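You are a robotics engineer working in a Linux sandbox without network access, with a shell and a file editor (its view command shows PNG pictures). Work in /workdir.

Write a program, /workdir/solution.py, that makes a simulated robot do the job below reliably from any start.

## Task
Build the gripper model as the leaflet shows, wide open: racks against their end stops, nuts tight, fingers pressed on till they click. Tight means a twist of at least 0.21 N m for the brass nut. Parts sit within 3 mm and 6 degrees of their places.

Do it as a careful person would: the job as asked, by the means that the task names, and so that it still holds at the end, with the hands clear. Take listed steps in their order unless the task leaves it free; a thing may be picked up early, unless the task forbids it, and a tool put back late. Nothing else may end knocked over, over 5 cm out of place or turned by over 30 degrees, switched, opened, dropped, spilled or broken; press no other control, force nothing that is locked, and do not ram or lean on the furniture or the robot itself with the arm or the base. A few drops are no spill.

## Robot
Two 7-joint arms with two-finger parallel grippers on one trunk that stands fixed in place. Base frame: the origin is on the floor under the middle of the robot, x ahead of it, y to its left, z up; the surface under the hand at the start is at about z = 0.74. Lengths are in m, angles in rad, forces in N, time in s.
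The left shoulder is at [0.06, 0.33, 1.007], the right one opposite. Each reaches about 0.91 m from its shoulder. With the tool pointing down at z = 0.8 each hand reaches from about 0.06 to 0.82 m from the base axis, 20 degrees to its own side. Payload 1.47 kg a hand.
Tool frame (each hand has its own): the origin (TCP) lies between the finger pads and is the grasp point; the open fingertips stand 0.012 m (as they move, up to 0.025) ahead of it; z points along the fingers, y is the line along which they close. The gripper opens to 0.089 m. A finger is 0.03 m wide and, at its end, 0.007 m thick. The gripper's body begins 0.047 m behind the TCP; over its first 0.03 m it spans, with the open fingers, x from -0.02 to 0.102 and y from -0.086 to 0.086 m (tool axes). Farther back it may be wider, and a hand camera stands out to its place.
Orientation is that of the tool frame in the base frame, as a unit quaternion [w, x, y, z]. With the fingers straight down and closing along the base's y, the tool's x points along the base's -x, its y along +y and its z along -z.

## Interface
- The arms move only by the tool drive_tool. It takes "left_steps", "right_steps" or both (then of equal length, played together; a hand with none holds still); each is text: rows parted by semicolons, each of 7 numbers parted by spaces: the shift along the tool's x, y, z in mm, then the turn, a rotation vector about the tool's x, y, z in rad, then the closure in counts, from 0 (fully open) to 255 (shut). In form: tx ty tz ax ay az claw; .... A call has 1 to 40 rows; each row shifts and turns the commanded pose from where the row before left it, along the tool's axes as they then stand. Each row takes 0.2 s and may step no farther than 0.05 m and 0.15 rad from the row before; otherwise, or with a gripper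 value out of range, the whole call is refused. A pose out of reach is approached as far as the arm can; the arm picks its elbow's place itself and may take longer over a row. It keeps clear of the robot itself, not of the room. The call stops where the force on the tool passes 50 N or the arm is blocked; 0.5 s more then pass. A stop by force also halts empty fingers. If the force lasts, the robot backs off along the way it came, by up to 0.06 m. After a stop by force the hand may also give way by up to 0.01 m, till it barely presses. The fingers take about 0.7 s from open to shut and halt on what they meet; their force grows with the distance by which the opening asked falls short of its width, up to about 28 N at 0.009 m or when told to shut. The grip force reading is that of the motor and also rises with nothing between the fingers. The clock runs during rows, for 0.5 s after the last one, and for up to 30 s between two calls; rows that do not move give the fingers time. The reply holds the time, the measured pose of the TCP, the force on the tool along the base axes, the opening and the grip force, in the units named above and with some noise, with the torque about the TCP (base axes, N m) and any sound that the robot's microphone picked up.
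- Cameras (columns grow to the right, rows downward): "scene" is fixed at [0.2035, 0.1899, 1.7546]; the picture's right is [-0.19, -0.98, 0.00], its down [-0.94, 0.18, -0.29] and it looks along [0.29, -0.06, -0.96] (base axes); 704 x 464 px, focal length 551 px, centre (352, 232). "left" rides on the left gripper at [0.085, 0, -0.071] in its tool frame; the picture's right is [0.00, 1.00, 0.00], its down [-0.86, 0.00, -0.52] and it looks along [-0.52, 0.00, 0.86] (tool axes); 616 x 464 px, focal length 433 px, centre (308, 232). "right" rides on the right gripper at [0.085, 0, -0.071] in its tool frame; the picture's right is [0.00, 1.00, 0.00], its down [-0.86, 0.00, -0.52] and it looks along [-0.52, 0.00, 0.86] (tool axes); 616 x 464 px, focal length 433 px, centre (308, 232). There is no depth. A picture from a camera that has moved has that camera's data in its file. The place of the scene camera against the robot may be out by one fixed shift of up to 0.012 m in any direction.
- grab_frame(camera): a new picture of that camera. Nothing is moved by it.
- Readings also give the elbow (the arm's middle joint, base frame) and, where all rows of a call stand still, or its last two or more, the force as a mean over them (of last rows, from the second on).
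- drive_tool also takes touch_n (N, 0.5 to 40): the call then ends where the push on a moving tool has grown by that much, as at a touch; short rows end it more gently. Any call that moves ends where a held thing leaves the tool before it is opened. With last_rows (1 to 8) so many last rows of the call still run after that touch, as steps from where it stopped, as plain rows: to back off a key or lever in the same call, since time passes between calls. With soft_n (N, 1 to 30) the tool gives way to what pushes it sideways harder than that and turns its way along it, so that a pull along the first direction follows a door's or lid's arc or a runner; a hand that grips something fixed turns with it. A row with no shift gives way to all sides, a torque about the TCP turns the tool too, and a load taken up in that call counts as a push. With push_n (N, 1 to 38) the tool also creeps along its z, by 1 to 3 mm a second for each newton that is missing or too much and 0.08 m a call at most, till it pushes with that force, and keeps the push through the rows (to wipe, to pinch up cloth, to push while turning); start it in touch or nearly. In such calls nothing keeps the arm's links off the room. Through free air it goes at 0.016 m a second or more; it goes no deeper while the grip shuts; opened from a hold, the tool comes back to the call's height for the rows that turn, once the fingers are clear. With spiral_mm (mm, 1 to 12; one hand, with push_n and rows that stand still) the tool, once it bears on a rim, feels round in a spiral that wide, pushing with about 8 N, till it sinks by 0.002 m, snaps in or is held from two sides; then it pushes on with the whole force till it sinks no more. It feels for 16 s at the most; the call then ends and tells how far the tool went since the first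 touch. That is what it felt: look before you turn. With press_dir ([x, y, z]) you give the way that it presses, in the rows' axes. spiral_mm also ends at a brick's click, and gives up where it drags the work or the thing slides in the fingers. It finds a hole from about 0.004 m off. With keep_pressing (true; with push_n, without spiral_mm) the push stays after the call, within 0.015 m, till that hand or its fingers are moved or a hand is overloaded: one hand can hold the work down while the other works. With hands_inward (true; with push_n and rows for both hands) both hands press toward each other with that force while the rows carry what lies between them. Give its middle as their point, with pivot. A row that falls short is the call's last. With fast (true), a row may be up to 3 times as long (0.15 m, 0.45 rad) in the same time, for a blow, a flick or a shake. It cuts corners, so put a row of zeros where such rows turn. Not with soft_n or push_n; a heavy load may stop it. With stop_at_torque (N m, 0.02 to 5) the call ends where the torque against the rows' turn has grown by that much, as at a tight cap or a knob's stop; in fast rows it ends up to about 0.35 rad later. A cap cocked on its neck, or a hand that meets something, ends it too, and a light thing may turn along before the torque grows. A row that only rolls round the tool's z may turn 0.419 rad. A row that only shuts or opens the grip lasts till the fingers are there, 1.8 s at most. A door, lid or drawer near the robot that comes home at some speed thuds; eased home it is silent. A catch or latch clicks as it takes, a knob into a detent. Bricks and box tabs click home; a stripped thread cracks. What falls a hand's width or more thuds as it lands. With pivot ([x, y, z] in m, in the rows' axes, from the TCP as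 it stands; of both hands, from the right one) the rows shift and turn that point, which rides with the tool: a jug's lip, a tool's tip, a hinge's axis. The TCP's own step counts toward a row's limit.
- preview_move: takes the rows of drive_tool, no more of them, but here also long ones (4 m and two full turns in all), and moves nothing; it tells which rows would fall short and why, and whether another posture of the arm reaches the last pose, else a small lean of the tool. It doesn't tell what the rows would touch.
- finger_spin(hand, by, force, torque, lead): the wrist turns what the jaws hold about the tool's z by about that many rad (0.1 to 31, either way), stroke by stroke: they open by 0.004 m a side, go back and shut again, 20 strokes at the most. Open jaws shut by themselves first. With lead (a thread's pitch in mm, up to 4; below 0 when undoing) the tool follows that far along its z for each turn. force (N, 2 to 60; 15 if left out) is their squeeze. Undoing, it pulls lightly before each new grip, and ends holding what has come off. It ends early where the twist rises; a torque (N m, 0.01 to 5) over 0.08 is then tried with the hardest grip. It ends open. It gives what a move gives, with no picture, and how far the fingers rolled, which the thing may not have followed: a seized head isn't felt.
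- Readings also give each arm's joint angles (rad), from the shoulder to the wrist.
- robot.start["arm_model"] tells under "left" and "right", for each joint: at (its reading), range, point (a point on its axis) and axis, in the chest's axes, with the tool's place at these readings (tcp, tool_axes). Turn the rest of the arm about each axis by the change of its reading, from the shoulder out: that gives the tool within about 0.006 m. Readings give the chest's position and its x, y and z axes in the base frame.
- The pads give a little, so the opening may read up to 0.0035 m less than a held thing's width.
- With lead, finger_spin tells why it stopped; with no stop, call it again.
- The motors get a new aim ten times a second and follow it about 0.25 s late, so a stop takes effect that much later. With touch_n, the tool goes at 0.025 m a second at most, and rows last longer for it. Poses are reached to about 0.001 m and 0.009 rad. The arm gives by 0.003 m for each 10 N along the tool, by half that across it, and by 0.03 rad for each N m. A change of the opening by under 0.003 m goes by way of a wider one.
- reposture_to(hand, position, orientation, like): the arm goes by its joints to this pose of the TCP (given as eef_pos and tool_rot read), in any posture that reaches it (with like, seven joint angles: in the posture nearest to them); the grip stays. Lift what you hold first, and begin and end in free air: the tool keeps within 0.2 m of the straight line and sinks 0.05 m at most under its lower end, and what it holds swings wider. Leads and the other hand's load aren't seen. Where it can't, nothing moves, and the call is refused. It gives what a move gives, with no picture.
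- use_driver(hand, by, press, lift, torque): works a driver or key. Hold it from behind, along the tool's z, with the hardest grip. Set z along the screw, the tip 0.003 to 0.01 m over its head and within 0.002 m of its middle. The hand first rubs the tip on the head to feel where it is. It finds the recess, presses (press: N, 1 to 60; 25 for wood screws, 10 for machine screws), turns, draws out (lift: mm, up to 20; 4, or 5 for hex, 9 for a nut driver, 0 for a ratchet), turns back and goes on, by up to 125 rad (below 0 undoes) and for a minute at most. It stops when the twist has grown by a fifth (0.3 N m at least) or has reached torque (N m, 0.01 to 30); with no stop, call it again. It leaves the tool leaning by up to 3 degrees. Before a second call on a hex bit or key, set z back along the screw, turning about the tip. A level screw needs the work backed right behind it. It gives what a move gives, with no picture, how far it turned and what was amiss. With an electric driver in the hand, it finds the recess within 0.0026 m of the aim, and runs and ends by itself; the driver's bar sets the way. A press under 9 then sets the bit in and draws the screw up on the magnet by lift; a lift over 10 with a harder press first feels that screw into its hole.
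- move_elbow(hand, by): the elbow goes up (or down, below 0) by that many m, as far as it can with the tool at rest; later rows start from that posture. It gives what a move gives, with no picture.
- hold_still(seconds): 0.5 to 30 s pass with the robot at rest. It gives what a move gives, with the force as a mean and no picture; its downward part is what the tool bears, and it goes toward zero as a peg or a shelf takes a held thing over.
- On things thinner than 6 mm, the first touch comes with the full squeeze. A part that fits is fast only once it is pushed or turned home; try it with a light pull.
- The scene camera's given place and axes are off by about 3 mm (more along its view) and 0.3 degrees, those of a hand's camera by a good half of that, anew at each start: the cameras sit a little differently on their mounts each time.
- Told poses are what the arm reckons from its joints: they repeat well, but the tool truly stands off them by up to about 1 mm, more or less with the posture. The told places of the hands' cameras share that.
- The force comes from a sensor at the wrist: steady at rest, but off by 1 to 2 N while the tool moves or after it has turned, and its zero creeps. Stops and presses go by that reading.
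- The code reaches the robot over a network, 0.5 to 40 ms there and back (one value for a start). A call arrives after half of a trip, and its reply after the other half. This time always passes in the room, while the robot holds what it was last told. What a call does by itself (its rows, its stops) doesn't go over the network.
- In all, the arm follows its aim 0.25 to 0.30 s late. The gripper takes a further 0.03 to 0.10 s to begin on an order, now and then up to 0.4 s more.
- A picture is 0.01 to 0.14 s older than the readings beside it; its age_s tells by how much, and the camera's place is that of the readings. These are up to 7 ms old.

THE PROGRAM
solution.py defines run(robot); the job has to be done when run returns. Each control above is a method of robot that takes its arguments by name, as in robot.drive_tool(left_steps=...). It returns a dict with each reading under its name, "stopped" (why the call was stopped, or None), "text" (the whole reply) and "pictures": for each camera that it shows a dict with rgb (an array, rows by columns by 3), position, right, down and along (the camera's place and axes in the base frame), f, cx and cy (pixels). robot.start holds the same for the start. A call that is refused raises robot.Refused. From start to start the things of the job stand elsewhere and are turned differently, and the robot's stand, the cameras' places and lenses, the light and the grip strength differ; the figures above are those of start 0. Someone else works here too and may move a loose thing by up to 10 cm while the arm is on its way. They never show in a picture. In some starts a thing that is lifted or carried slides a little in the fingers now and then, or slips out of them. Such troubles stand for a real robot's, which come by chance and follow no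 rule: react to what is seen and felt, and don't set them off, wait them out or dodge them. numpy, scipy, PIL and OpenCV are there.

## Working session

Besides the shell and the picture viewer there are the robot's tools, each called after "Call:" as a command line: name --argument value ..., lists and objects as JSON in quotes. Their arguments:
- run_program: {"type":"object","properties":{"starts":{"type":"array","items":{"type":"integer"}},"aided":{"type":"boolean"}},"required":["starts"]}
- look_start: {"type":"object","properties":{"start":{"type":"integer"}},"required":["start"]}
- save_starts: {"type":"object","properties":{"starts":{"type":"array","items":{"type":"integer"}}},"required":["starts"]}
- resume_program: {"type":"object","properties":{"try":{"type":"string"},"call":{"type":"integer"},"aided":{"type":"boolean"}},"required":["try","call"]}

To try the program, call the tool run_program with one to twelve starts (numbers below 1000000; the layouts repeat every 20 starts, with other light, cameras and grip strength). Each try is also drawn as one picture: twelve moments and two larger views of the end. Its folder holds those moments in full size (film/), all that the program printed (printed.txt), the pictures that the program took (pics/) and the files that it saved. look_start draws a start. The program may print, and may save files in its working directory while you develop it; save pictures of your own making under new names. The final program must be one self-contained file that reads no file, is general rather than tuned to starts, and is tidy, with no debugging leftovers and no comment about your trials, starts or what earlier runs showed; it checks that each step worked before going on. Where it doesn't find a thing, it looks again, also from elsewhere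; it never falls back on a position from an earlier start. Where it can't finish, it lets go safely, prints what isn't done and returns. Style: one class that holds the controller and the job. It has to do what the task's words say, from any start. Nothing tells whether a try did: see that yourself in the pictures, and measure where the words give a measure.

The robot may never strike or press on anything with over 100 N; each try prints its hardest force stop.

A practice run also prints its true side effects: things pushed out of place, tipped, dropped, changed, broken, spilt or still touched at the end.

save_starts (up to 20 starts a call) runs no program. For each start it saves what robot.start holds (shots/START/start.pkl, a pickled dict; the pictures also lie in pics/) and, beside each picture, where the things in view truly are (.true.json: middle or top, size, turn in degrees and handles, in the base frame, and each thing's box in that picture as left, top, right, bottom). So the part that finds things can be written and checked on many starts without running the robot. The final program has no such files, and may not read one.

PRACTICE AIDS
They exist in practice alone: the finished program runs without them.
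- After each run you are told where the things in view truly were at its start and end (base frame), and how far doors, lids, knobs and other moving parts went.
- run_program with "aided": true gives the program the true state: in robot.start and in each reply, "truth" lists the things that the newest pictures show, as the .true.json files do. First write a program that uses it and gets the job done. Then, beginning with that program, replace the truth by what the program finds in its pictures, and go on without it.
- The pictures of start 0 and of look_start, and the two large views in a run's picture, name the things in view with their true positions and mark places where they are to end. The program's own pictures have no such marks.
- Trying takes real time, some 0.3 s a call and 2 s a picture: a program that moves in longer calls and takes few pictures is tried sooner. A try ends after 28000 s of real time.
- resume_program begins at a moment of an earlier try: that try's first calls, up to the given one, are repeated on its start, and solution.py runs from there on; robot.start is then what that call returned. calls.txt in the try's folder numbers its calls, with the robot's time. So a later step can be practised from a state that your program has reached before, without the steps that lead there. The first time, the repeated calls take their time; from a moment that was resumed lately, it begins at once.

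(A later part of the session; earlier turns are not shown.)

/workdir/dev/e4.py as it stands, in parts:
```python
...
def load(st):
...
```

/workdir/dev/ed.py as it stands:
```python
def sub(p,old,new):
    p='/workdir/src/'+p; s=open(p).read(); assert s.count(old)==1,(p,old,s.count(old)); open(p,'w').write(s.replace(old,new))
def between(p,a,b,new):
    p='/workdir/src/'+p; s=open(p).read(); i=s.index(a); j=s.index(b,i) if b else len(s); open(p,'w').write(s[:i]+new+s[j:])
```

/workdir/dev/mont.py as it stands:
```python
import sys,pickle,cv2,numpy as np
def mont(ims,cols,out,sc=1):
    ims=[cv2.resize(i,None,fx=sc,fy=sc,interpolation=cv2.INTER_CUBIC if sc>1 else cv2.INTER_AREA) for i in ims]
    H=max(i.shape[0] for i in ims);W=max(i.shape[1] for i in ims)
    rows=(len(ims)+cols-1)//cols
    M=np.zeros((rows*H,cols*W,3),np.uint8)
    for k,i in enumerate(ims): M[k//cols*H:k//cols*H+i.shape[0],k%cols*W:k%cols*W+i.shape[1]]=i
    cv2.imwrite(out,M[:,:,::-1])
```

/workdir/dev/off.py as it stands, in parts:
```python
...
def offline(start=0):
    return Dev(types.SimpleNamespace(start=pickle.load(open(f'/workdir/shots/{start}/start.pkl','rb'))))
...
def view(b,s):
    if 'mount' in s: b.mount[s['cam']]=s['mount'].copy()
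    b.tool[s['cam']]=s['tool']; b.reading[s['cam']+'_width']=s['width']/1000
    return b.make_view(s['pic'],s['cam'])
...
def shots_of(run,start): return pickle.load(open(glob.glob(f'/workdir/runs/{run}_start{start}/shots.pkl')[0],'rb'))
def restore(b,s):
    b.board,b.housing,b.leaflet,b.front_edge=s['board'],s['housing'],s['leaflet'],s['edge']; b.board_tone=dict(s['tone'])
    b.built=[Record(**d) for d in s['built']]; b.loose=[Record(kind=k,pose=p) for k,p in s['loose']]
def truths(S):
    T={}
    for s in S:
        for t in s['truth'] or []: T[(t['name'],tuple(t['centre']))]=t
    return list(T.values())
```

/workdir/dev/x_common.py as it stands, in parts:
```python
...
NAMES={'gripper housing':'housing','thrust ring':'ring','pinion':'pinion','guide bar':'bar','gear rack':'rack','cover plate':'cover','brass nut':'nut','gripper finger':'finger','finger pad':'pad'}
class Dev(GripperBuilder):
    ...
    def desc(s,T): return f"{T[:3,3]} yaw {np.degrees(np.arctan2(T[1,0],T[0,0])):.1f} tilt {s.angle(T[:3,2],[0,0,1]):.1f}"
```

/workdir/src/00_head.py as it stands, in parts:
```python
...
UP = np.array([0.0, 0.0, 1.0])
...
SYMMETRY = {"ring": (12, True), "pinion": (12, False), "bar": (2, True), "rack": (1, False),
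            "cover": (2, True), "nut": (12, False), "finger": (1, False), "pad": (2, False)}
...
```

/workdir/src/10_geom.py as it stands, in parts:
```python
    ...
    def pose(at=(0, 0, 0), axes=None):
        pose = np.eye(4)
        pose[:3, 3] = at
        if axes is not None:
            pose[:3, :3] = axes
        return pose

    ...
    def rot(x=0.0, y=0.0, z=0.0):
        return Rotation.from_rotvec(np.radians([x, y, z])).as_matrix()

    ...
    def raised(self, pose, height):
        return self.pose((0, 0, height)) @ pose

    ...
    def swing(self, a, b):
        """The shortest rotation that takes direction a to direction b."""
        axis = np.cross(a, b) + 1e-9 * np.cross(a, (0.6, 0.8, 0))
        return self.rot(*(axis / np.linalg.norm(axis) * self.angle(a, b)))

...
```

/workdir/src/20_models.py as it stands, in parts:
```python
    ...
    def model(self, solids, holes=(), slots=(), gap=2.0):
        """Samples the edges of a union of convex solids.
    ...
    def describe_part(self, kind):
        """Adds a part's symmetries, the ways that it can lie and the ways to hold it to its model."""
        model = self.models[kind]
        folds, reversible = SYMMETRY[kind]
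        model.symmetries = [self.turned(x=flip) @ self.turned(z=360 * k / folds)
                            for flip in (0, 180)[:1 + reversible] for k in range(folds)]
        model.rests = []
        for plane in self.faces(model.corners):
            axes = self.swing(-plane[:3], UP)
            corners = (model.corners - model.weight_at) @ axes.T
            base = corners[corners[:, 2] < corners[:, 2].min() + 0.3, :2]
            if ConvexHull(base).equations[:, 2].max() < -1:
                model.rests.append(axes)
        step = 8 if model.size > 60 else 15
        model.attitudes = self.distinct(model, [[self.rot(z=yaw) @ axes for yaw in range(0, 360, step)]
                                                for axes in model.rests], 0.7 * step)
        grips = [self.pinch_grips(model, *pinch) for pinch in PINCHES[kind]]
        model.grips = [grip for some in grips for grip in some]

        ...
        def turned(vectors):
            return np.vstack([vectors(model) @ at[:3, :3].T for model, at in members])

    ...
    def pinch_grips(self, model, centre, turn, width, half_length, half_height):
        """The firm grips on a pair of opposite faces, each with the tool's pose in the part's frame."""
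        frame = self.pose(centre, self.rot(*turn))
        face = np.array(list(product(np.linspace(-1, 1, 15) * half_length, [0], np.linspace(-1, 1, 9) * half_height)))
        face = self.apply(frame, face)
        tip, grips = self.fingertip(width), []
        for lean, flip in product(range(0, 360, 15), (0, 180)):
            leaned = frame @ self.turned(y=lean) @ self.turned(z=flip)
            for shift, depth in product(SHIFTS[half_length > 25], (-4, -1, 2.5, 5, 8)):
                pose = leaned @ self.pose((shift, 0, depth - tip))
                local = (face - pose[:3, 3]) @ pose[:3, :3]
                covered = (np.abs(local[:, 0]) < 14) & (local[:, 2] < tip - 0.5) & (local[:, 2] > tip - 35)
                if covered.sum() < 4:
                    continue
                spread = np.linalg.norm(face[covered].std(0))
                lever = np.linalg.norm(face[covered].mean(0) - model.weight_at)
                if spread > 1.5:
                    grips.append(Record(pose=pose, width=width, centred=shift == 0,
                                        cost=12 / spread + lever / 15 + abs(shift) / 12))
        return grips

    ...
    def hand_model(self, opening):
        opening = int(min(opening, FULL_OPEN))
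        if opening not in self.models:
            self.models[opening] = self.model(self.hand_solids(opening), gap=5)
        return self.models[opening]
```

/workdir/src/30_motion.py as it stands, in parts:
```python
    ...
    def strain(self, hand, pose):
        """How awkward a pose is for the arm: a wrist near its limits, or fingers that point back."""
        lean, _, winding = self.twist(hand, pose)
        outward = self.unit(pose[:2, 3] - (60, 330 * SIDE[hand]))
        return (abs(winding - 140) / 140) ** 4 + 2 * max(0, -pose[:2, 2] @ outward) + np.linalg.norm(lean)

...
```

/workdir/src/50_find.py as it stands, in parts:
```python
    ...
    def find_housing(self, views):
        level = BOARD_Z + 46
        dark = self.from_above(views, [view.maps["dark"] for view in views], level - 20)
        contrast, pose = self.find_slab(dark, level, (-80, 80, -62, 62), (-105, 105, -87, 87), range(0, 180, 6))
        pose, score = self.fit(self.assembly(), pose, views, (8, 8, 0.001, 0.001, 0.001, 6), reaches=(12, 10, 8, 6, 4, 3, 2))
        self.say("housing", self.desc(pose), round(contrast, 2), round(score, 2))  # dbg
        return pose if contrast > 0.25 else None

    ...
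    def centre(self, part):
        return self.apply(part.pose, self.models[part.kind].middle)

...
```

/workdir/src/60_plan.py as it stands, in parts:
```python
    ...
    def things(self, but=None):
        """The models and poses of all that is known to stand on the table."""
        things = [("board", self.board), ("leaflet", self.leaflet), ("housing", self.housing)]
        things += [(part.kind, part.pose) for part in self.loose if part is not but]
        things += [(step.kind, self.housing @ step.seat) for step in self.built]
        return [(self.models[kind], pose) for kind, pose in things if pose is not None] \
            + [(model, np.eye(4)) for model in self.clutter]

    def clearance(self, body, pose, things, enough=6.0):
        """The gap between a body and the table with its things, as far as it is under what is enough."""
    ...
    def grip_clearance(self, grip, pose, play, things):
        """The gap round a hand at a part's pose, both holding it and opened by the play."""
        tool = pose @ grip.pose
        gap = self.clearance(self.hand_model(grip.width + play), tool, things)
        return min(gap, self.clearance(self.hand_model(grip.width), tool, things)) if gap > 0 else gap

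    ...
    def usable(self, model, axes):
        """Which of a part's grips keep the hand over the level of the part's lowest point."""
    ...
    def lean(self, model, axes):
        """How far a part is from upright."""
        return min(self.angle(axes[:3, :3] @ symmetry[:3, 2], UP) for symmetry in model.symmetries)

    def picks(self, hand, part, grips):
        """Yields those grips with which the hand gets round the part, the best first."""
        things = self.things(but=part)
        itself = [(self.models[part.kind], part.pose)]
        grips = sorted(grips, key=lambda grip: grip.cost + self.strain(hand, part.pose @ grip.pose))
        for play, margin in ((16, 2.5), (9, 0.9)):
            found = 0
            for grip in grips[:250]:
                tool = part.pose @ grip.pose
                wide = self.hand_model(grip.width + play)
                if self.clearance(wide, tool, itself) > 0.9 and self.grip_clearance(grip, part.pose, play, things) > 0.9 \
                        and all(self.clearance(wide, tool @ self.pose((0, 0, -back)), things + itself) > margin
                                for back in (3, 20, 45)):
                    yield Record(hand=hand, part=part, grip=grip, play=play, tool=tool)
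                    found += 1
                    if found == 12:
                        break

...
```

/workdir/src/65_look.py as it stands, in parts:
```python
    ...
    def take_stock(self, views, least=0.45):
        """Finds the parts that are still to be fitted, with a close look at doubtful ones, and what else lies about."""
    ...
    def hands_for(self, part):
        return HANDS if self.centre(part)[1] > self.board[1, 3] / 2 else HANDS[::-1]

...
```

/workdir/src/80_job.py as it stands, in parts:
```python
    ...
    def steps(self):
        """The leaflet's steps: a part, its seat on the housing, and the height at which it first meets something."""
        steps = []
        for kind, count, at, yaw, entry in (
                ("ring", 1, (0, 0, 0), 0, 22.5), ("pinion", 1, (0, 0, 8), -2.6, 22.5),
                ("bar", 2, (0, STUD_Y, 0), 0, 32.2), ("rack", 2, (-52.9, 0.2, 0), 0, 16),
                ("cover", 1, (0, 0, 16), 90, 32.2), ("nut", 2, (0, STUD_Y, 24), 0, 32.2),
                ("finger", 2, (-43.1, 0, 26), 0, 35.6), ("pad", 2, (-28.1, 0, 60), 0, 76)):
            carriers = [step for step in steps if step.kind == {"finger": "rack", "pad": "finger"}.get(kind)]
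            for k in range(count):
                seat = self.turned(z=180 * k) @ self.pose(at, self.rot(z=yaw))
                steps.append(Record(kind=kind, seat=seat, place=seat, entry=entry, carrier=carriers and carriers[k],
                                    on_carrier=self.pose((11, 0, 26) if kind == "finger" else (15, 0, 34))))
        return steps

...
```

View /workdir/runs/016_start45/film.png

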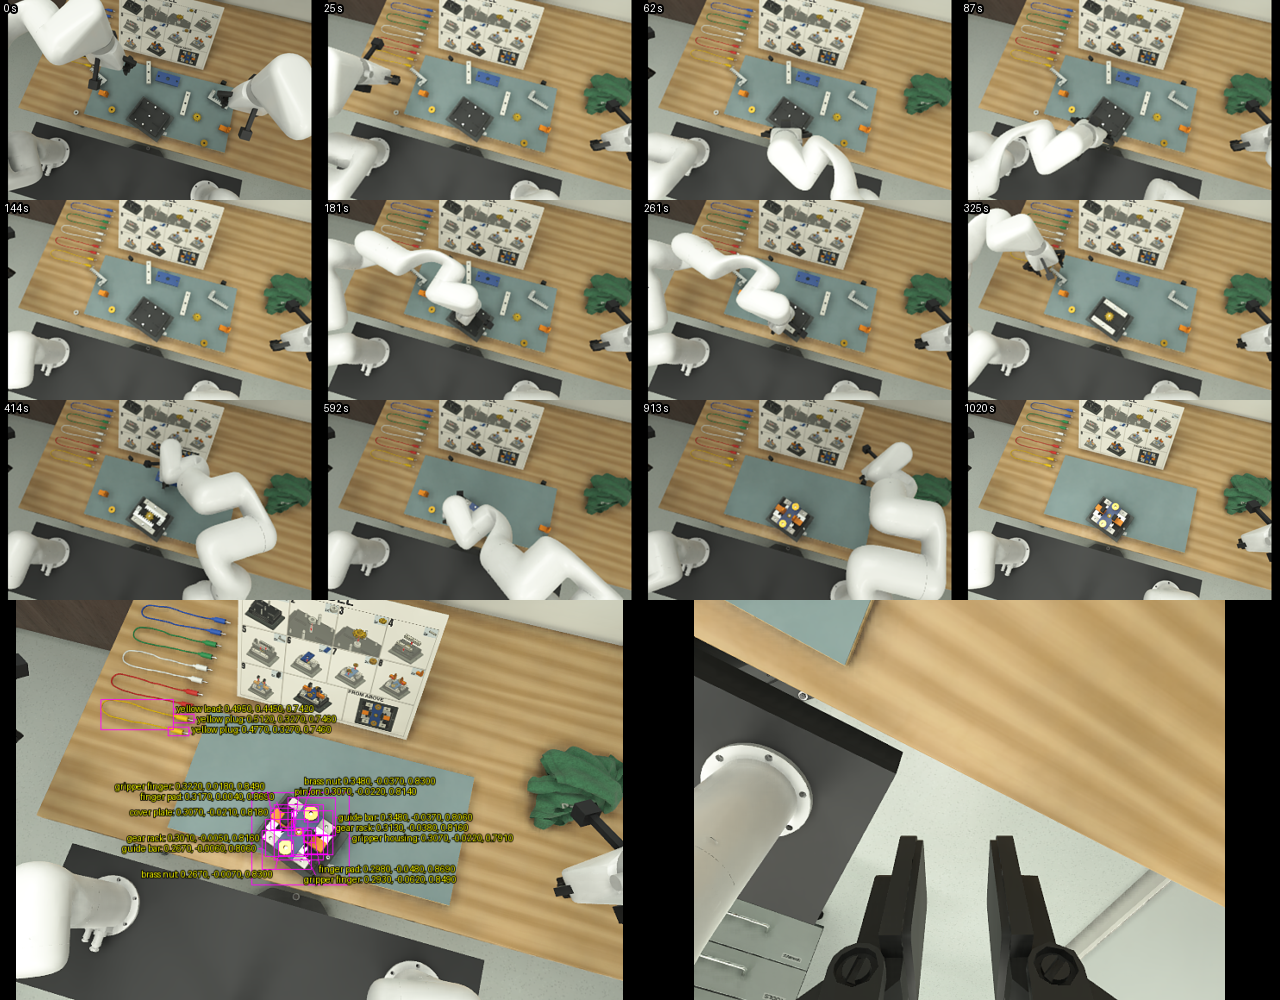

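```bash
cd /workdir && sed -n '20,34p;66,110p;122,160p;216,224p' runs/016_start43/printed.txt | cut -c1-175
```

```text
[200] measure ring [ 0.09 -0.5   0.  ] yaw 0.4 tilt 0.0 0.62
[200] DONE ring True
[209] inspect right pinion 0.74 0.68 [ 303.73 -173.13  752.43] yaw -5.3 tilt 0.0
[209] direct right [0.  0.  1.5] 40.4 16 lean 0 to [339.15  76.03 806.18] yaw 57.3 tilt 0.2
[217] pre [0.1 0. ] 0.55
[221] gripped 0.0 of 40.4 off [-0.26  0.01  0.44] [0.1 0.  0.1]
Trying again: the fingers did not close well on the pinion.
[253] housing [338.63  75.92 798.  ] yaw 89.9 tilt 0.0 0.82 0.54
[285] inspect right pad 0.55 0.61 [219.44 -45.83 740.28] yaw 56.3 tilt 0.0
[300] inspect left pad 0.51 0.72 [211.05  73.91 747.22] yaw -169.0 tilt 90.0
[300] stock [('bar', 0.8), ('cover', 0.8), ('pinion', 0.76), ('bar', 0.76), ('finger', 0.75), ('nut', 0.75), ('finger', 0.74), ('rack', 0.71), ('rack', 0.69), ('nut', 0.69), (
[313] inspect right pinion 0.76 0.69 [ 381.95 -183.68  752.76] yaw 22.5 tilt 0.0
[313] direct right [-0.   0.   1.5] 40.4 16 lean 0 to [339.15  76.03 806.18] yaw 147.3 tilt 0.2
[322] pre [0.2 0. ] 0.53
[326] gripped 40.3 of 40.4 off [-0.26 -0.07 -0.59] [ 0.1  0.2 -0.1]
[416] DONE bar True
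[425] inspect left rack 0.71 0.71 [407.13 319.28 751.95] yaw 84.4 tilt 0.1
[425] direct left [ 0.  0. 16.] 18 16 lean 0 to [337.48  22.87 798.53] yaw 89.7 tilt 0.2
[430] pre [0.4 0. ] 0.76
[434] gripped 17.9 of 18 off [0.33 0.51 0.8 ] [-0.3  0.3  0.1]
Trying again: the left hand was stopped in row 1 (left hand): the held thing left the tool; the commanded pose is now the measured one.
[464] housing [338.33  76.01 798.  ] yaw 89.8 tilt 0.0 0.61 0.55
[486] inspect right pad 0.48 0.65 [219.19 -45.86 740.3 ] yaw 56.4 tilt 0.0
[500] inspect left pad 0.48 0.73 [219.85  86.53 747.29] yaw -177.8 tilt 90.0
[500] stock [('cover', 0.85), ('rack', 0.77), ('finger', 0.76), ('finger', 0.74), ('rack', 0.72), ('nut', 0.7), ('nut', 0.62), ('pad', 0.65), ('pad', 0.73)] missing []
[509] inspect left rack 0.77 0.74 [406.25 316.43 752.33] yaw 85.2 tilt 0.1
[509] direct left [ 0.  0. 16.] 18 16 lean 0 to [337.48  22.87 798.53] yaw 89.7 tilt 0.2
[514] pre [0.3 0. ] 0.77
[518] gripped 17.9 of 18 off [ 0.96  0.59 -0.16] [-0.2 -0.3  0.3]
[522] hold [ 0.25 -0.01 -0.17] 0.76 free [ 0.67  0.22 -0.74] [ 0.1   0.58 -0.43] 0.84
[522] track [ 0.63  0.01 -0.06] [338.55  75.75 798.52] yaw 89.5 tilt 0.2 0.64
[523] hold [-0.29  0.07 -0.07] 0.83 free [-0.19  0.15 -0.32] [-0.01 -0.01 -0.03] 0.84
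[523] track [-0.26 -0.08 -0.01] [338.29  75.83 798.53] yaw 89.6 tilt 0.2 0.59
[526] sink 8 [ 0.53 -0.53  9.94] [0.  0.  0.4] [-0.02, -0.01, 0.0] []
[543] spiral [ 0.63 -1.33  9.24] None
[545] sink 8 [-1.    0.7   9.24] [0.2 0.  0.9] [-0.03, -0.01, 0.0] []
[547] hold [-0.06  0.05  0.03] 0.77 free [-0.06  0.    0.46] [-0.18  0.76  0.58] 0.79
[547] track [ 0.62  0.35 -0.28] [338.91  75.47 798.8 ] yaw 89.9 tilt 0.3 0.61
[552] sink 8 [-0.93 -0.65  9.1 ] [-0.7  0.1  0.5] [-0.05, 0.03, 0.0] []
[557] spiral [-1.83  2.25 -0.5 ] stopped in row 3 (left hand): it sank and bears again, or is held from two sides; the commanded pose is now the measured one
[558] sink 8 [ 0.2 -0.4 -0.6] [0.2 0.5 0.6] [-0.05, 0.03, 0.0] []
[560] pushed 2.499332205157165 -1.4986802119079956 []
[562] track [-0.14 -0.21  0.11] [338.77  75.68 798.69] yaw 89.8 tilt 0.3 0.51
[562] measure rack [-53.15   0.86   0.02] yaw -0.2 tilt 0.0 0.8
[562] DONE rack True
[574] inspect right rack 0.72 0.66 [ 431.95 -108.69  752.25] yaw -78.9 tilt 0.1
[574] direct right [ 0.  0. 16.] 18 16 lean 0 to [339.15 128.58 798.76] yaw -90.2 tilt 0.3
[582] pre [0.1 0. ] 0.68
[586] gripped 17.9 of 18 off [ 0.19 -0.09  0.21] [ 0.1 -0.4  0.1]
[590] hold [ 0.4  -0.22  0.04] 0.38 free [ 0.89 -0.04  0.59] [ 0.01  3.21 -0.27] 0.68
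[590] track [ 0.86  0.09 -0.22] [339.62  75.59 798.91] yaw 89.9 tilt 0.3 0.51
[591] hold [ 0.45 -0.43  0.08] 0.45 free [ 0.7  -0.2   0.21] [-0.02  2.73  0.21] 0.65
[591] track [-0.11  0.01  0.04] [339.51  75.58 798.87] yaw 89.9 tilt 0.3 0.5
[597] sink 8 [0.21 0.32 4.32] [-0.4 -0.3  0.5] [0.0, -0.01, 0.0] []
[614] spiral [ 0.71  0.82 -0.48] None
[615] sink 8 [ 0.6   0.1  -0.48] [-1.1  0.2  0.9] [0.0, 0.03, -0.05] []
[617] pushed 0.49984776656139784 -0.9003445356594376 []
[619] track [ 0.03 -0.1   0.25] [339.53  75.68 798.62] yaw 89.8 tilt 0.3 0.5
[619] measure rack [53.5  -0.14  0.01] yaw -179.8 tilt 0.0 0.59
[619] DONE rack True
[652] DONE cover True
[664] inspect right nut 0.7 0.78 [ 241.23 -219.02  743.63] yaw 17.1 tilt 22.7
[669] direct left [0.  0.  7.5] 29 16 lean 23 to [295.41  76.49 822.44] yaw 89.8 tilt 0.1
[677] pre [0.6 0.2] 0.81
[683] gripped 28.8 of 29 off [ 0.39 -1.01 -0.42] [0.4 0.9 2.2]
Trying again: the left hand was stopped in row 13 (left hand): the held thing left the tool; the commanded pose is now the measured one.
[714] housing [338.75  76.1  798.  ] yaw 89.8 tilt 0.0 0.29 0.57
[728] inspect right pad 0.56 0.65 [219.16 -45.78 740.31] yaw 56.4 tilt 0.0
[743] inspect left pad 0.5 0.73 [223.87  64.86 747.23] yaw 156.0 tilt 90.0
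[743] stock [('finger', 0.79), ('nut', 0.75), ('finger', 0.72), ('nut', 0.65), ('pad', 0.65), ('pad', 0.73)] missing []
[752] inspect left nut 0.75 0.81 [302.12 390.02 740.4 ] yaw -4.6 tilt 0.0
[752] direct left [ 0. -0. 11.] 29 16 lean 0 to [295.41  76.49 822.44] yaw -0.2 tilt 0.1
[758] pre [0.1 0.2] 0.81
[762] gripped 28.8 of 29 off [-0.53  0.54 -0.82] [-0.1  0.1  0.1]
[766] hold [-0.25 -0.14  0.01] 0.76 free [-0.63 -0.12  0.39] [-0.   -0.24  0.16] 0.77
[766] track [ 0.83  0.51 -0.43] [338.71  75.44 798.84] yaw 89.6 tilt 0.0 0.54
[768] hold [-0.11  0.07  0.02] 0.72 free [-0.63  0.08  0.58] [-0.   -0.19 -0.09] 0.73
[768] track [ 0.08  0.16 -0.22] [338.58  75.32 799.06] yaw 89.6 tilt 0.2 0.54
[772] sink 4 [-0.34  0.18  6.5 ] [-0.1 -0.1  0.5] [-0.01, -0.02, -0.01] []
[836] spin [-0.24  0.28  3.4 ] [ 0.5 -1.6 -6.6] ['fingers rolled: 18.675', 'strokes: 7']
[909] spin [-0.44  0.38  0.  ] [ 0.5 -0.5 -1.9] ['fingers rolled: 14.835', 'strokes: 7', 'stopped: the twist at the wrist rose to the torque asked for']
[912] track [0.27 1.2  0.21] [337.59  76.06 798.86] yaw 89.7 tilt 0.2 0.58
[912] measure nut [-0.31 43.25 24.  ] yaw -3.6 tilt 0.0 0.78
[912] DONE nut True
[925] inspect right nut 0.65 0.74 [ 337.53 -133.39  768.05] yaw -60.4 tilt 180.0
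[930] regrip right [-3.63 -3.63 -0.89] 29 16 lean 60 to [ 367.12 -144.2   766.59] yaw 35.0 tilt 90.0
[935] pre [0.3 0.2] 0.64
[939] gripped 28.8 of 29 off [ 0.91 -0.32  0.46] [ 0.3 -0.2  0.1]
[945] hold [-1.02  0.26  0.02] 0.68 free [-1.27  0.27  0.41] [ 0.   -1.22  0.  ] 0.72
[948] set down [-0.14 -0.44  0.36] [-0.2  0.2  0.1]
[960] inspect right nut 0.74 0.61 [ 366.89 -144.79  766.97] yaw 34.2 tilt 90.0
[964] regrip right [-7.08 -1.9  12.7 ] 29 16 lean 30 to [ 446.46 -170.34  752.  ] yaw 160.0 tilt 0.0
[970] pre [0.6 0.7] 0.68
[975] gripped 29.1 of 29 off [-0.07 -0.26 -1.07] [-0.2 -0.5  0.1]
[981] hold [ 0.86 -0.31 -0.  ] 0.69 free [ 0.26 -0.33  3.91] [0.   9.62 0.01] 0.74
[984] set down [ 0.34 -0.47  0.6 ] [0.  0.3 0.3]
[996] inspect right nut 0.61 0.76 [ 447.06 -171.59  752.41] yaw 160.0 tilt 0.0
[996] direct right [0. 0. 2.] 29 16 lean 0 to [381.22  75.88 822.81] yaw -150.3 tilt 0.2
[1002] pre [0.1 0.1] 0.72
[1293] inspect left pad 0.73 0.72 [223.78  64.68 747.32] yaw 173.4 tilt 90.0
[1306] slot [1.08 0.8  1.11 1.06] 5 True [np.float64(-0.0), np.float64(-0.0), np.float64(0.0), np.float64(0.0)]
[1312] regrip left [ 2.83  0.   13.83] 22 16 lean 45 to [431.23 249.65 752.  ] yaw -160.0 tilt 0.0
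[1317] pre [0.8 0.1] 0.79
[1321] gripped 22.1 of 22 off [-0.32  0.43 -1.4 ] [-0.4 -0.5  1.2]
Trying again: the left hand fell short of its goal.
[1353] housing [338.43  76.54 798.  ] yaw 89.8 tilt 0.0 0.27 0.55
[1353] stock [] missing []
[1362] hold [ 0.88  0.22 -0.01] 0.67 free [0.83 0.2  0.06] [-0.01 -0.86  0.24] 0.72
```

```bash
cd /workdir && sed -n '36,46p;84,108p' runs/016_start50/printed.txt | cut -c1-175; sed -n '1,22p' runs/016_start48/printed.txt | cut -c1-175
```

```text
[229] gripped 20.0 of 20 off [0.17 0.37 0.39] [ 0.2 -0.1  0.1]
[233] hold [ 0.41 -0.13  0.06] 0.86 free [ 0.32 -0.13  0.26] [-0.01  0.12 -0.01] 0.88
[233] track [ 0.76 -1.06 -0.07] [359.91 108.11 796.62] yaw 178.1 tilt 1.0 0.67
[234] hold [-0.28 -0.37 -0.02] 0.88 free [-0.19 -0.37 -0.15] [-0.01  0.12 -0.04] 0.89
[234] track [-0.06 -0.15 -0.35] [359.85 108.26 796.97] yaw 178.1 tilt 1.0 0.6
[239] sink 8 [ 0.08  0.01 25.42] [0.3 0.2 0.8] [0.02, 0.02, 0.0] []
[250] spiral [-0.92  0.51  2.52] stopped in row 3 (left hand): it sank and bears again, or is held from two sides; the commanded pose is now the measured one
[251] sink 8 [ 0.2  -0.2   2.42] [0.1 0.4 0.9] [0.0, 0.01, -0.01] []
[254] track [-0.18  0.14 -0.24] [359.67 108.12 797.2 ] yaw 178.1 tilt 0.9 0.51
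[254] measure bar [ 0.69 43.07  0.01] yaw -0.0 tilt 0.0 0.83
[254] DONE bar True
[377] DONE rack True
[392] inspect left cover 0.86 0.82 [504.18 215.84 759.62] yaw 176.9 tilt 180.0
[397] regrip left [0.  0.  6.5] 48 16 lean 0 to [464.79 259.48 760.  ] yaw 126.3 tilt 180.0
[403] pre [0.1 0. ] 0.91
[407] gripped 48.0 of 48 off [-0.92 -0.56 -0.52] [ 0.4 -0.4 -0.1]
[411] hold [-1.5  -0.01 -0.02] 0.85 free [-1.47 -0.01 -0.09] [ 0.01  0.43 -0.06] 0.87
[415] set down [ 0.37 -0.08 -0.01] [-0.3  0.6  0.4]
[425] inspect left cover 0.82 0.88 [465.5  259.08 760.08] yaw 126.4 tilt 179.9
[430] regrip left [0.  0.  6.5] 48 16 lean 0 to [464.79 259.48 760.  ] yaw 126.3 tilt 180.0
[434] pre [0.2 0. ] 0.91
[438] gripped 48.0 of 48 off [ 0.42 -0.55 -0.27] [ 0.3 -0.1 -0.1]
[441] hold [ 0.05 -0.44  0.17] 0.82 free [-0.15 -0.46  0.53] [-0.01  0.04  0.05] 0.88
[445] set down [ 0.58 -0.42  0.55] [-0.4  0.2  0.5]
[456] inspect left cover 0.88 0.88 [465.06 259.14 751.67] yaw 125.8 tilt 0.1
[456] direct left [0.  0.  1.5] 48 16 lean 0 to [359.12 107.63 813.88] yaw 88.2 tilt 1.0
[462] pre [0.1 0. ] 0.92
[467] gripped 48.0 of 48 off [-0.27 -0.71 -0.17] [0. 0. 0.]
[470] hold [-0.49 -0.07 -0.01] 0.81 free [-0.44 -0.07 -0.07] [-0.01  0.2  -0.1 ] 0.82
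[470] track [-0.84 -0.02  1.1 ] [359.45 108.5  796.78] yaw 178.0 tilt 1.0 0.56
[472] hold [-0.03 -0.08  0.12] 0.8 free [-0.18 -0.09  0.37] [ 0.01 -0.08 -0.09] 0.83
[472] track [-0.06  0.03 -0.17] [359.42 108.56 796.95] yaw 177.9 tilt 1.0 0.55
[478] sink 8 [0.59 0.08 7.27] [-0.1 -0.1 -0.8] [0.02, -0.01, 0.0] []
[483] spiral [ 0.19  0.88 -0.73] stopped in row 3 (left hand): it sank and bears again, or is held from two sides; the commanded pose is now the measured one
[484] sink 8 [ 0.1  -0.1  -0.83] [-0.1  0.2  0.6] [-0.02, 0.03, 0.0] []
[487] track [ 0.08 -0.11 -0.23] [359.53 108.48 797.18] yaw 178.0 tilt 1.0 0.37
[20] board [498.85 149.25 752.  ] yaw 0.2 tilt 0.0 0.81 0.43
[42] edge -198 leaflet [708. 238. 740.] yaw 2.0 tilt 0.0 0.9
[42] housing [473.94 149.74 798.  ] yaw 90.0 tilt 0.0 0.77 0.43
[60] calibrated right [474.29 150.49 797.86] yaw 90.0 tilt 0.1 [-1.52 -0.82 -1.23 -0.16 -0.1   0.17] [0.73, 0.63, 0.65, 0.56, 0.52]
[85] calibrated left [475.67 150.73 797.66] yaw 89.5 tilt 0.2 [ 0.66 -2.5  -0.72 -0.16 -0.14  0.34] [0.74, 0.69, 0.61, 0.56, 0.52]
[124] inspect left nut 0.53 0.77 [356.55 416.79 751.73] yaw 2.4 tilt 0.0
[133] inspect left ring 0.43 0.44 [716.7  526.94 750.64] yaw 90.0 tilt 90.0
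[141] inspect left ring 0.4 0.38 [757.64 526.8  750.94] yaw -94.9 tilt 90.0
[152] inspect left ring 0.32 0.52 [347.31 124.27 747.9 ] yaw 0.1 tilt 47.8
[152] stock [('cover', 0.84), ('bar', 0.81), ('finger', 0.76), ('pinion', 0.75), ('nut', 0.73), ('rack', 0.72), ('bar', 0.69), ('pad', 0.67), ('pad', 0.65), ('rack', 0.65), ('
[159] inspect left ring 0.52 0.54 [347.31 124.29 748.46] yaw -11.7 tilt 48.0
[165] regrip left [-8.88 -5.13 10.72] 22 16 lean 17 to [515.19 310.79 752.  ] yaw 160.0 tilt 0.0
[174] pre [1.4 3.4] 0.77
[178] gripped 21.9 of 22 off [ 0.43  0.56 -0.13] [-0.1  0.2 -0.2]
[186] hold [ 0.22 -0.83 -0.02] 0.64 free [ 2.01 -0.87 -1.8 ] [-0.   -0.81 -0.01] 0.84
[190] set down [-0.02  0.3   0.  ] [0.5 0.2 0.1]
[201] inspect left ring 0.54 0.51 [516.03 311.14 751.98] yaw 156.2 tilt 0.0
[201] direct left [-0.   0.   1.5] 22 16 lean 0 to [475.67 150.73 797.66] yaw 119.5 tilt 0.2
[208] pre [0.1 0. ] 0.67
[212] gripped 21.6 of 22 off [-0.7  -0.72  0.19] [ 0.  -0.1  0. ]
[215] hold [-0.42  0.3  -0.01] 0.71 free [ 0.81  0.27 -1.24] [-0.    0.57  0.  ] 0.76
[215] track [ 0.44 -0.12 -0.31] [475.79 150.28 797.97] yaw 89.6 tilt 0.3 0.74
```

```bash
cd /workdir && grep -n "" runs/016_start43/calls.txt | awk -F: '$1>655 && $1<690' | cut -c1-150 | head -40; cd dev; cat > g1.py <<'E'
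from off import *
b=offline(); S=shots_of('016',48)
i=[k for k,s in enumerate(S) if s['tag']=='inspect bar'][-1]; s=S[i]; restore(b,s); b.clutter=[]
print(b.desc(b.leaflet),b.desc(b.board),[(t['name'],t['centre'],t['size'],t['yaw']) for t in truths(S) if 'leaf' in t['name']])
part=[p for p in b.loose if p.kind=='bar'][0]; print(b.desc(part.pose))
m=b.models['bar']; things=b.things(but=part); names=['board','leaflet','housing']+[p.kind for p in b.loose if p is not part]
here=b.usable(m,part.pose[:3,:3]); G=[g for g,u in zip(m.grips,here) if u]; print(len(G))
for g in sorted(G,key=lambda g:g.cost+b.strain('left',part.pose@g.pose))[:6]:
    tool=part.pose@g.pose; print(tool[:3,3],tool[:3,2],tool[:3,0],[(n,round(b.clearance(b.hand_model(g.width+9),tool,[t]),1)) for n,t in zip(names,things) if b.clearance(b.hand_model(g.width+9),tool,[t])<1.5])
print(len(list(b.picks('left',part,G))))
mont([S[i-1]['pic']['rgb'],s['pic']['rgb']],2,'/workdir/v/a.png')
E
python3 g1.py
```

```text
656:656 1306.3 s drive_tool
657:657 1306.4 s grab_frame
658:658 1311.7 s drive_tool
659:659 1311.9 s preview_move
660:660 1312.0 s preview_move
661:661 1312.0 s preview_move
662:662 1312.1 s preview_move
663:663 1312.1 s preview_move
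664:664 1313.3 s drive_tool
665:665 1317.2 s drive_tool
666:666 1317.3 s grab_frame
667:667 1320.0 s drive_tool
668:668 1320.9 s drive_tool
669:669 1322.1 s drive_tool
670:670 1325.2 s drive_tool
671:671 1326.0 s drive_tool
672:672 1326.7 s drive_tool
673:673 1328.7 s drive_tool
674:674 1328.7 s preview_move
675:675 1331.3 s drive_tool
676:676 1331.3 s grab_frame
677:677 1331.4 s preview_move
678:678 1333.8 s drive_tool
679:679 1333.8 s grab_frame
680:680 1333.9 s preview_move
681:681 1335.6 s drive_tool
682:682 1335.7 s grab_frame
683:683 1335.8 s preview_move
684:684 1338.1 s drive_tool
685:685 1338.2 s grab_frame
686:686 1341.2 s drive_tool
687:687 1341.2 s preview_move
688:688 1344.6 s drive_tool
689:689 1345.9 s drive_tool
[708. 238. 740.] yaw 2.0 tilt 0.0 [499.82 150.83 751.98] yaw -0.1 tilt 0.0 [('gripper leaflet', [0.805, 0.239, 0.873], [0.42, 0.193, 0.265], -87.0)]
[664.34 319.44 739.62] yaw 91.8 tilt 0.0
142
[664.34 319.44 767.61] [-0.  0. -1.] [ 0.03 -1.   -0.  ] [('board', np.float64(-4.4))]
[664.34 319.44 770.11] [-0.  0. -1.] [ 0.03 -1.   -0.  ] [('board', np.float64(-5.4))]
[664.16 325.26 769.35] [ 0.01 -0.26 -0.97] [ 0.03 -0.97  0.26] [('board', np.float64(-5.5))]
[664.52 313.62 769.35] [-0.01  0.26 -0.97] [ 0.03 -0.97 -0.26] [('board', np.float64(-5.5))]
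[664.34 319.44 773.61] [-0.  0. -1.] [ 0.03 -1.   -0.  ] [('board', np.float64(-3.1))]
[664.13 326.16 772.73] [ 0.01 -0.26 -0.97] [ 0.03 -0.97  0.26] [('board', np.float64(-5.6))]
0
```

View /workdir/v/a.png

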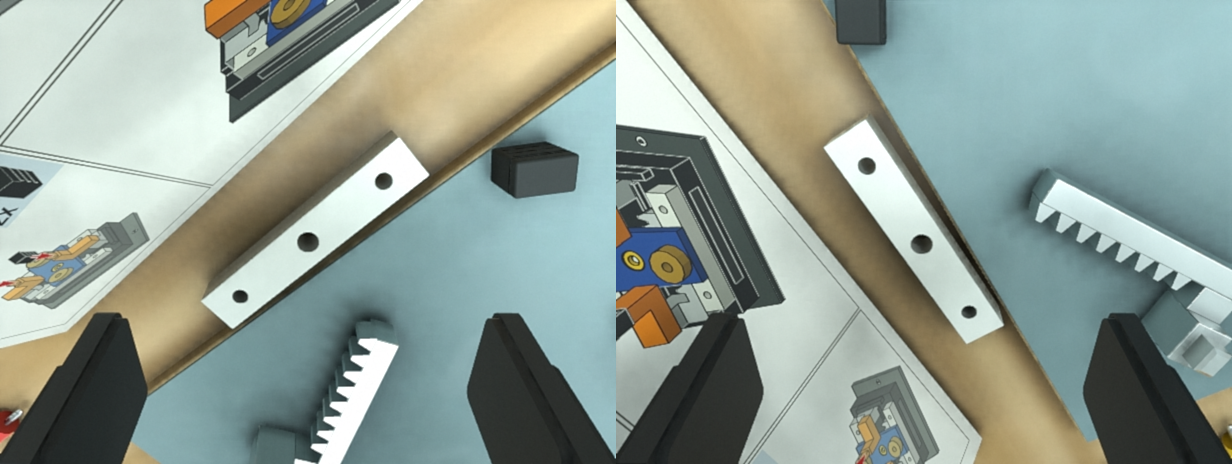

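```bash
cd /workdir/dev && python3 - <<'E'
from ed import *
sub('20_models.py','''        model.symmetries = [self.turned(x=flip) @ self.turned(z=360 * k / folds)
                            for flip in (0, 180)[:1 + reversible] for k in range(folds)]''','''        flips = (np.eye(4), self.raised(self.turned(x=180), model.high[2]))[:1 + reversible]
        model.symmetries = [flip @ self.turned(z=360 * k / folds) for flip in flips for k in range(folds)]''')
sub('50_find.py','''[view.maps["dark"] for view in views], level - 20)''','''[view.maps["any" if self.built else "dark"] for view in views], level - 20)''')
sub('80_job.py','("pinion", 1, (0, 0, 8), -2.6, 22.5)','("pinion", 1, (0, 0, 8), -0.7, 22.5)')
sub('80_job.py','(-52.9, 0.2, 0)','(-52.3, 0.2, 0)')
E
cat > g2.py <<'E'
from e4 import *
for st in map(int,sys.argv[1:]):
    V,T=load(st); b.decoys=[]; b.built=[]
    def err(p):
        ts=[t for t in T if NAMES.get(t['name'])==p.kind]
        return min(np.linalg.norm(np.array(t['centre'])*1000-b.centre(p)) for t in ts)
    b.inspect=lambda hand,part,least: err(part)<18
    b.take_stock(V); out=[]
    pickle.dump(dict(board=b.board,housing=b.housing,leaflet=b.leaflet,edge=b.front_edge,loose=[(p.kind,p.pose) for p in b.loose],clutter=b.clutter,T=T),open(f'/workdir/dev/lay{st%20}.pkl','wb'))
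    for step in b.steps():
        part=[p for p in b.loose if p.kind==step.kind][0]; m=b.models[part.kind]; hand=b.hands_for(part)[0]
        G=[g for g,u in zip(m.grips,b.usable(m,part.pose[:3,:3])) if u]
        P=list(b.picks(hand,part,G))
        if len(P)<8 or P[0].play<16 or P[0].grip.cost>5: out.append((part.kind,b.centre(part).round().tolist(),round(b.lean(m,part.pose)),len(P),P and (P[0].play,round(float(P[0].grip.cost),1))))
        b.loose.remove(part)
    print(st,out,flush=True)
E
timeout 570 python3 g2.py 20 21 22 23 24 25 26 27 28 29 & timeout 570 python3 g2.py 30 31 32 33 34 35 36 37 38 39; wait
```

```text
20 [('ring', [633.0, 169.0, 755.0], 3, 8, (16, 7.0)), ('pinion', [590.0, -213.0, 760.0], 0, 12, (16, 6.3)), ('pad', [520.0, 438.0, 747.0], 90, 0, [])]
30 [('ring', [280.0, 261.0, 744.0], 10, 19, (16, 7.0)), ('pinion', [563.0, -12.0, 763.0], 0, 12, (16, 6.3))]
21 [('ring', [388.0, 267.0, 756.0], 3, 24, (16, 7.1)), ('pinion', [559.0, -280.0, 754.0], 24, 0, [])]
31 [('ring', [409.0, 230.0, 752.0], 1, 0, []), ('pinion', [277.0, -97.0, 759.0], 180, 24, (16, 5.1)), ('cover', [524.0, 59.0, 751.0], 1, 0, [])]
22 [('ring', [303.0, 77.0, 741.0], 9, 0, []), ('pinion', [491.0, -294.0, 748.0], 0, 0, [])]
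32 [('ring', [437.0, 125.0, 756.0], 5, 24, (16, 7.1)), ('pinion', [435.0, -350.0, 748.0], 0, 4, (16, 6.3))]
23 [('ring', [213.0, 357.0, 741.0], 9, 0, []), ('pinion', [305.0, -172.0, 760.0], 0, 12, (16, 6.3))]
33 [('ring', [588.0, 352.0, 751.0], 3, 0, []), ('pinion', [374.0, -160.0, 760.0], 0, 12, (16, 6.3))]
24 [('ring', [294.0, 27.0, 746.0], 65, 2, (9, 7.0)), ('pinion', [583.0, -156.0, 759.0], 0, 0, []), ('cover', [574.0, -246.0, 751.0], 0, 8, (16, 9.1))]
34 [('ring', [371.0, 100.0, 754.0], 14, 0, []), ('pinion', [442.0, -183.0, 760.0], 0, 12, (16, 6.3))]
25 [('ring', [250.0, 302.0, 747.0], 2, 24, (16, 6.7)), ('pinion', [368.0, -221.0, 761.0], 0, 12, (16, 6.3))]
35 [('ring', [655.0, 341.0, 742.0], 5, 0, []), ('pinion', [503.0, -342.0, 759.0], 18, 24, (16, 5.1))]
26 [('ring', [419.0, 181.0, 756.0], 9, 24, (16, 7.1)), ('pinion', [300.0, -232.0, 760.0], 180, 24, (16, 5.1))]
36 [('ring', [270.0, -182.0, 743.0], 3, 24, (16, 7.0)), ('pinion', [556.0, -326.0, 757.0], 34, 0, [])]
37 [('ring', [398.0, 361.0, 750.0], 11, 0, []), ('pinion', [387.0, -73.0, 761.0], 0, 12, (16, 6.3)), ('nut', [332.0, 336.0, 740.0], 8, 0, [])]
27 [('ring', [318.0, 376.0, 742.0], 2, 0, []), ('pinion', [344.0, 167.0, 759.0], 39, 0, []), ('nut', [341.0, 440.0, 744.0], 16, 0, [])]
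38 [('ring', [358.0, 239.0, 744.0], 4, 24, (16, 7.1)), ('pinion', [393.0, 124.0, 758.0], 30, 0, [])]
28 [('ring', [351.0, 125.0, 755.0], 79, 0, []), ('pinion', [376.0, -91.0, 760.0], 0, 12, (16, 6.3)), ('bar', [668.0, 320.0, 744.0], 21, 0, [])]
39 [('ring', [369.0, -74.0, 745.0], 4, 24, (16, 6.7)), ('pinion', [467.0, 5.0, 760.0], 0, 12, (16, 6.3))]
29 [('ring', [328.0, 201.0, 747.0], 13, 24, (16, 6.1)), ('pinion', [484.0, -243.0, 757.0], 17, 19, (16, 5.1))]
```

```bash
cd /workdir/dev && cat > g3.py <<'E'
from off import *
b=offline()
def lay(k):
    D=pickle.load(open(f'/workdir/dev/lay{k}.pkl','rb')); b.board,b.housing,b.leaflet,b.front_edge,b.clutter=D['board'],D['housing'],D['leaflet'],D['edge'],D['clutter']; b.built=[]; b.loose=[]
    t=[t for t in D['T'] if 'board' in t['name']][0]; b.board=b.pose((*(np.array(t['centre'][:2])*1000),752))
    for kind,pose in D['loose']:
        p=Record(kind=kind,pose=pose); m=b.models[kind]
        t=min([t for t in D['T'] if NAMES.get(t['name'])==kind],key=lambda t:np.linalg.norm(np.array(t['centre'])*1000-b.centre(p))); c=np.array(t['centre'])*1000
        R=pose[:3,:3]
        if t['tilt']<3: R=b.rot(z=t['yaw']+90*(kind=='cover'))
        elif abs(t['tilt']-90)<3:
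            R=b.swing(max((R@r[2] for r in m.rests[:] if abs(r[2,2])<.1),key=lambda u:u[2]),UP)@R
        else:
            loc=(c-b.board[:3,3])[:2]; ax=np.argmin(np.abs(np.abs(loc)-(150,320))); e=np.cross(UP,np.eye(3)[ax])*np.sign(loc[ax])
            if kind in('ring','nut','pinion'): R=b.rot(*e*t['tilt'])
        p.pose=b.pose(c-R@m.middle,R); p.tilt=t['tilt']; b.loose.append(p)
if __name__=='__main__':
  for k in map(int,sys.argv[1:]):
    lay(k); out=[]
    for step in b.steps():
        part=[p for p in b.loose if p.kind==step.kind][0]; m=b.models[part.kind]; hand=b.hands_for(part)[0]
        G=[g for g,u in zip(m.grips,b.usable(m,part.pose[:3,:3])) if u]
        P=list(b.picks(hand,part,G))
        if len(P)<6 or P[0].play<16: out.append((part.kind,b.centre(part).round().tolist(),part.tilt,len(P),P and (P[0].play,round(float(P[0].grip.cost),1))))
        b.loose.remove(part)
    print(k,out,flush=True)
E
timeout 570 python3 g3.py 0 1 2 3 4 5 6 7 8 9 & timeout 570 python3 g3.py 10 11 12 13 14 15 16 17 18 19; wait
```

```text
0 [('pad', [522.0, 436.0, 747.0], 90, 0, [])]
10 []
1 [('pinion', [561.0, -279.0, 756.0], 25, 4, (16, 6.3))]
11 [('bar', [505.0, -240.0, 748.0], 0, 10, (9, 8.9))]
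2 [('pinion', [493.0, -291.0, 748.0], 0, 0, [])]
12 [('pinion', [435.0, -350.0, 748.0], 0, 4, (16, 6.3))]
3 []
13 []
4 []
14 []
5 []
15 []
6 []
16 [('pinion', [555.0, -325.0, 758.0], 34, 0, [])]
7 [('pinion', [345.0, 167.0, 758.0], 34, 0, [])]
17 []
8 [('bar', [665.0, 319.0, 748.0], 0, 0, [])]
18 [('pinion', [392.0, 122.0, 757.0], 28, 0, [])]
19 []
9 []
```

```bash
cd /workdir/dev && python3 - <<'E'
from ed import *
sub('20_models.py','''                if covered.sum() < 4:
                    continue
''','''                x, y, z = ((model.points - pose[:3, 3]) @ pose[:3, :3]).T
                in_the_way = (np.abs(x) < 15) & (np.abs(np.abs(y) - width / 2 - 7) < 6) & (z < tip + 0.9)
                if covered.sum() < 4 or in_the_way.any():
                    continue
''')
sub('20_models.py','(-4, -1, 2.5, 5, 8)','(-5.2, -3.5, -1, 1, 2.5, 5, 8)')
sub('20_models.py','''                lever = np''','''                overlap = tip - local[covered, 2].min()
                lever = np''')
sub('20_models.py','cost=12 / spread + lever / 15','cost=12 / spread + 8 / overlap + lever / 15')
sub('60_plan.py','''            for grip in grips[:250]:''','''            for grip in grips:''')
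sub('60_plan.py','''if self.clearance(wide, tool, itself) > 0.9 and self.grip_clearance(grip, part.pose, play, things) > 0.9 \\
                        and all(self.clearance(wide, tool @ self.pose((0, 0, -back)), things + itself) > margin
                                for back in (3, 20, 45)):''','''if self.grip_clearance(grip, part.pose, play, things) > 0.9 and self.clearance(wide, tool, itself) > 0.9 \\
                        and all(self.clearance(wide, tool @ self.pose((0, 0, -back)), things + itself) > margin
                                for back in (3, 20, 45)):''')
E
time python3 -c "
from off import *
b=offline(); print({k:len(b.models[k].grips) for k in SYMMETRY})"
time (timeout 570 python3 g3.py 0 1 2 7 8 4 & timeout 570 python3 g3.py 11 12 16 18 17 19; wait)
```

```text
{'ring': 5617, 'pinion': 5640, 'bar': 2756, 'rack': 1300, 'cover': 1092, 'nut': 7656, 'finger': 5024, 'pad': 3360}
0 [('pad', [522.0, 436.0, 747.0], 90, 0, [])]
11 []
1 []
12 []
2 []
16 []
7 []
18 []
8 []
17 []
4 []
19 []
real	0m3.811s
user	0m3.734s
sys	0m0.037s

real	0m22.724s
user	0m44.624s
sys	0m0.119s
```

```bash
cd /workdir/dev && cat > g4.py <<'E'
from g3 import *
lay(0); part=[p for p in b.loose if p.kind=='pad' and p.tilt>80][0]; print(b.desc(part.pose),part.pose[:3,:3],b.desc(b.board))
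print([(c.low.round(),c.high.round()) for c in b.clutter if np.linalg.norm(c.middle[:2]-b.centre(part)[:2])<120])
m=b.models['pad']; b.loose=[part]; things=b.things(but=part)
G=[g for g,u in zip(m.grips,b.usable(m,part.pose[:3,:3])) if u]
R=sorted([(round(b.grip_clearance(g,part.pose,9,things),1),round(g.cost,1),g.width,[round(b.grip_clearance(g,part.pose,9,[t]),1) for t in things]) for g in G],reverse=True)
for r in R[:4]: print(np.array(r[:3]),np.array(r[3]))
b.clutter=[]; print(len(list(b.picks('left',part,G))))
S=shots_of('015',40); I=[s for s in S if s['tag'].endswith('pad')][:4]
mont([s['pic']['rgb'][112:352,158:458] for s in I],4,'/workdir/v/a.png')
E
python3 g4.py
```

```text
[532.9  437.02 747.  ] yaw 89.6 tilt 90.0 [[ 0.   -0.09 -1.  ]
 [ 0.    1.   -0.09]
 [ 1.   -0.    0.  ]] [500. 100. 752.] yaw 0.0 tilt 0.0
[(array([572., 470., 740.]), array([584., 502., 754.])), (array([606., 470., 740.]), array([620., 508., 754.]))]
[ 0.4 10.6 22. ] [0.4 6.  6.  6.  6.  6.  6.  6.  6.  6. ]
[ 0.4 10.6 22. ] [0.4 6.  6.  6.  6.  6.  6.  6.  6.  6. ]
[ 0.2 10.6 22. ] [0.2 6.  6.  6.  6.  6.  6.  6.  6.  6. ]
[ 0.2 10.6 22. ] [0.2 6.  6.  6.  6.  6.  6.  6.  6.  6. ]
0
```

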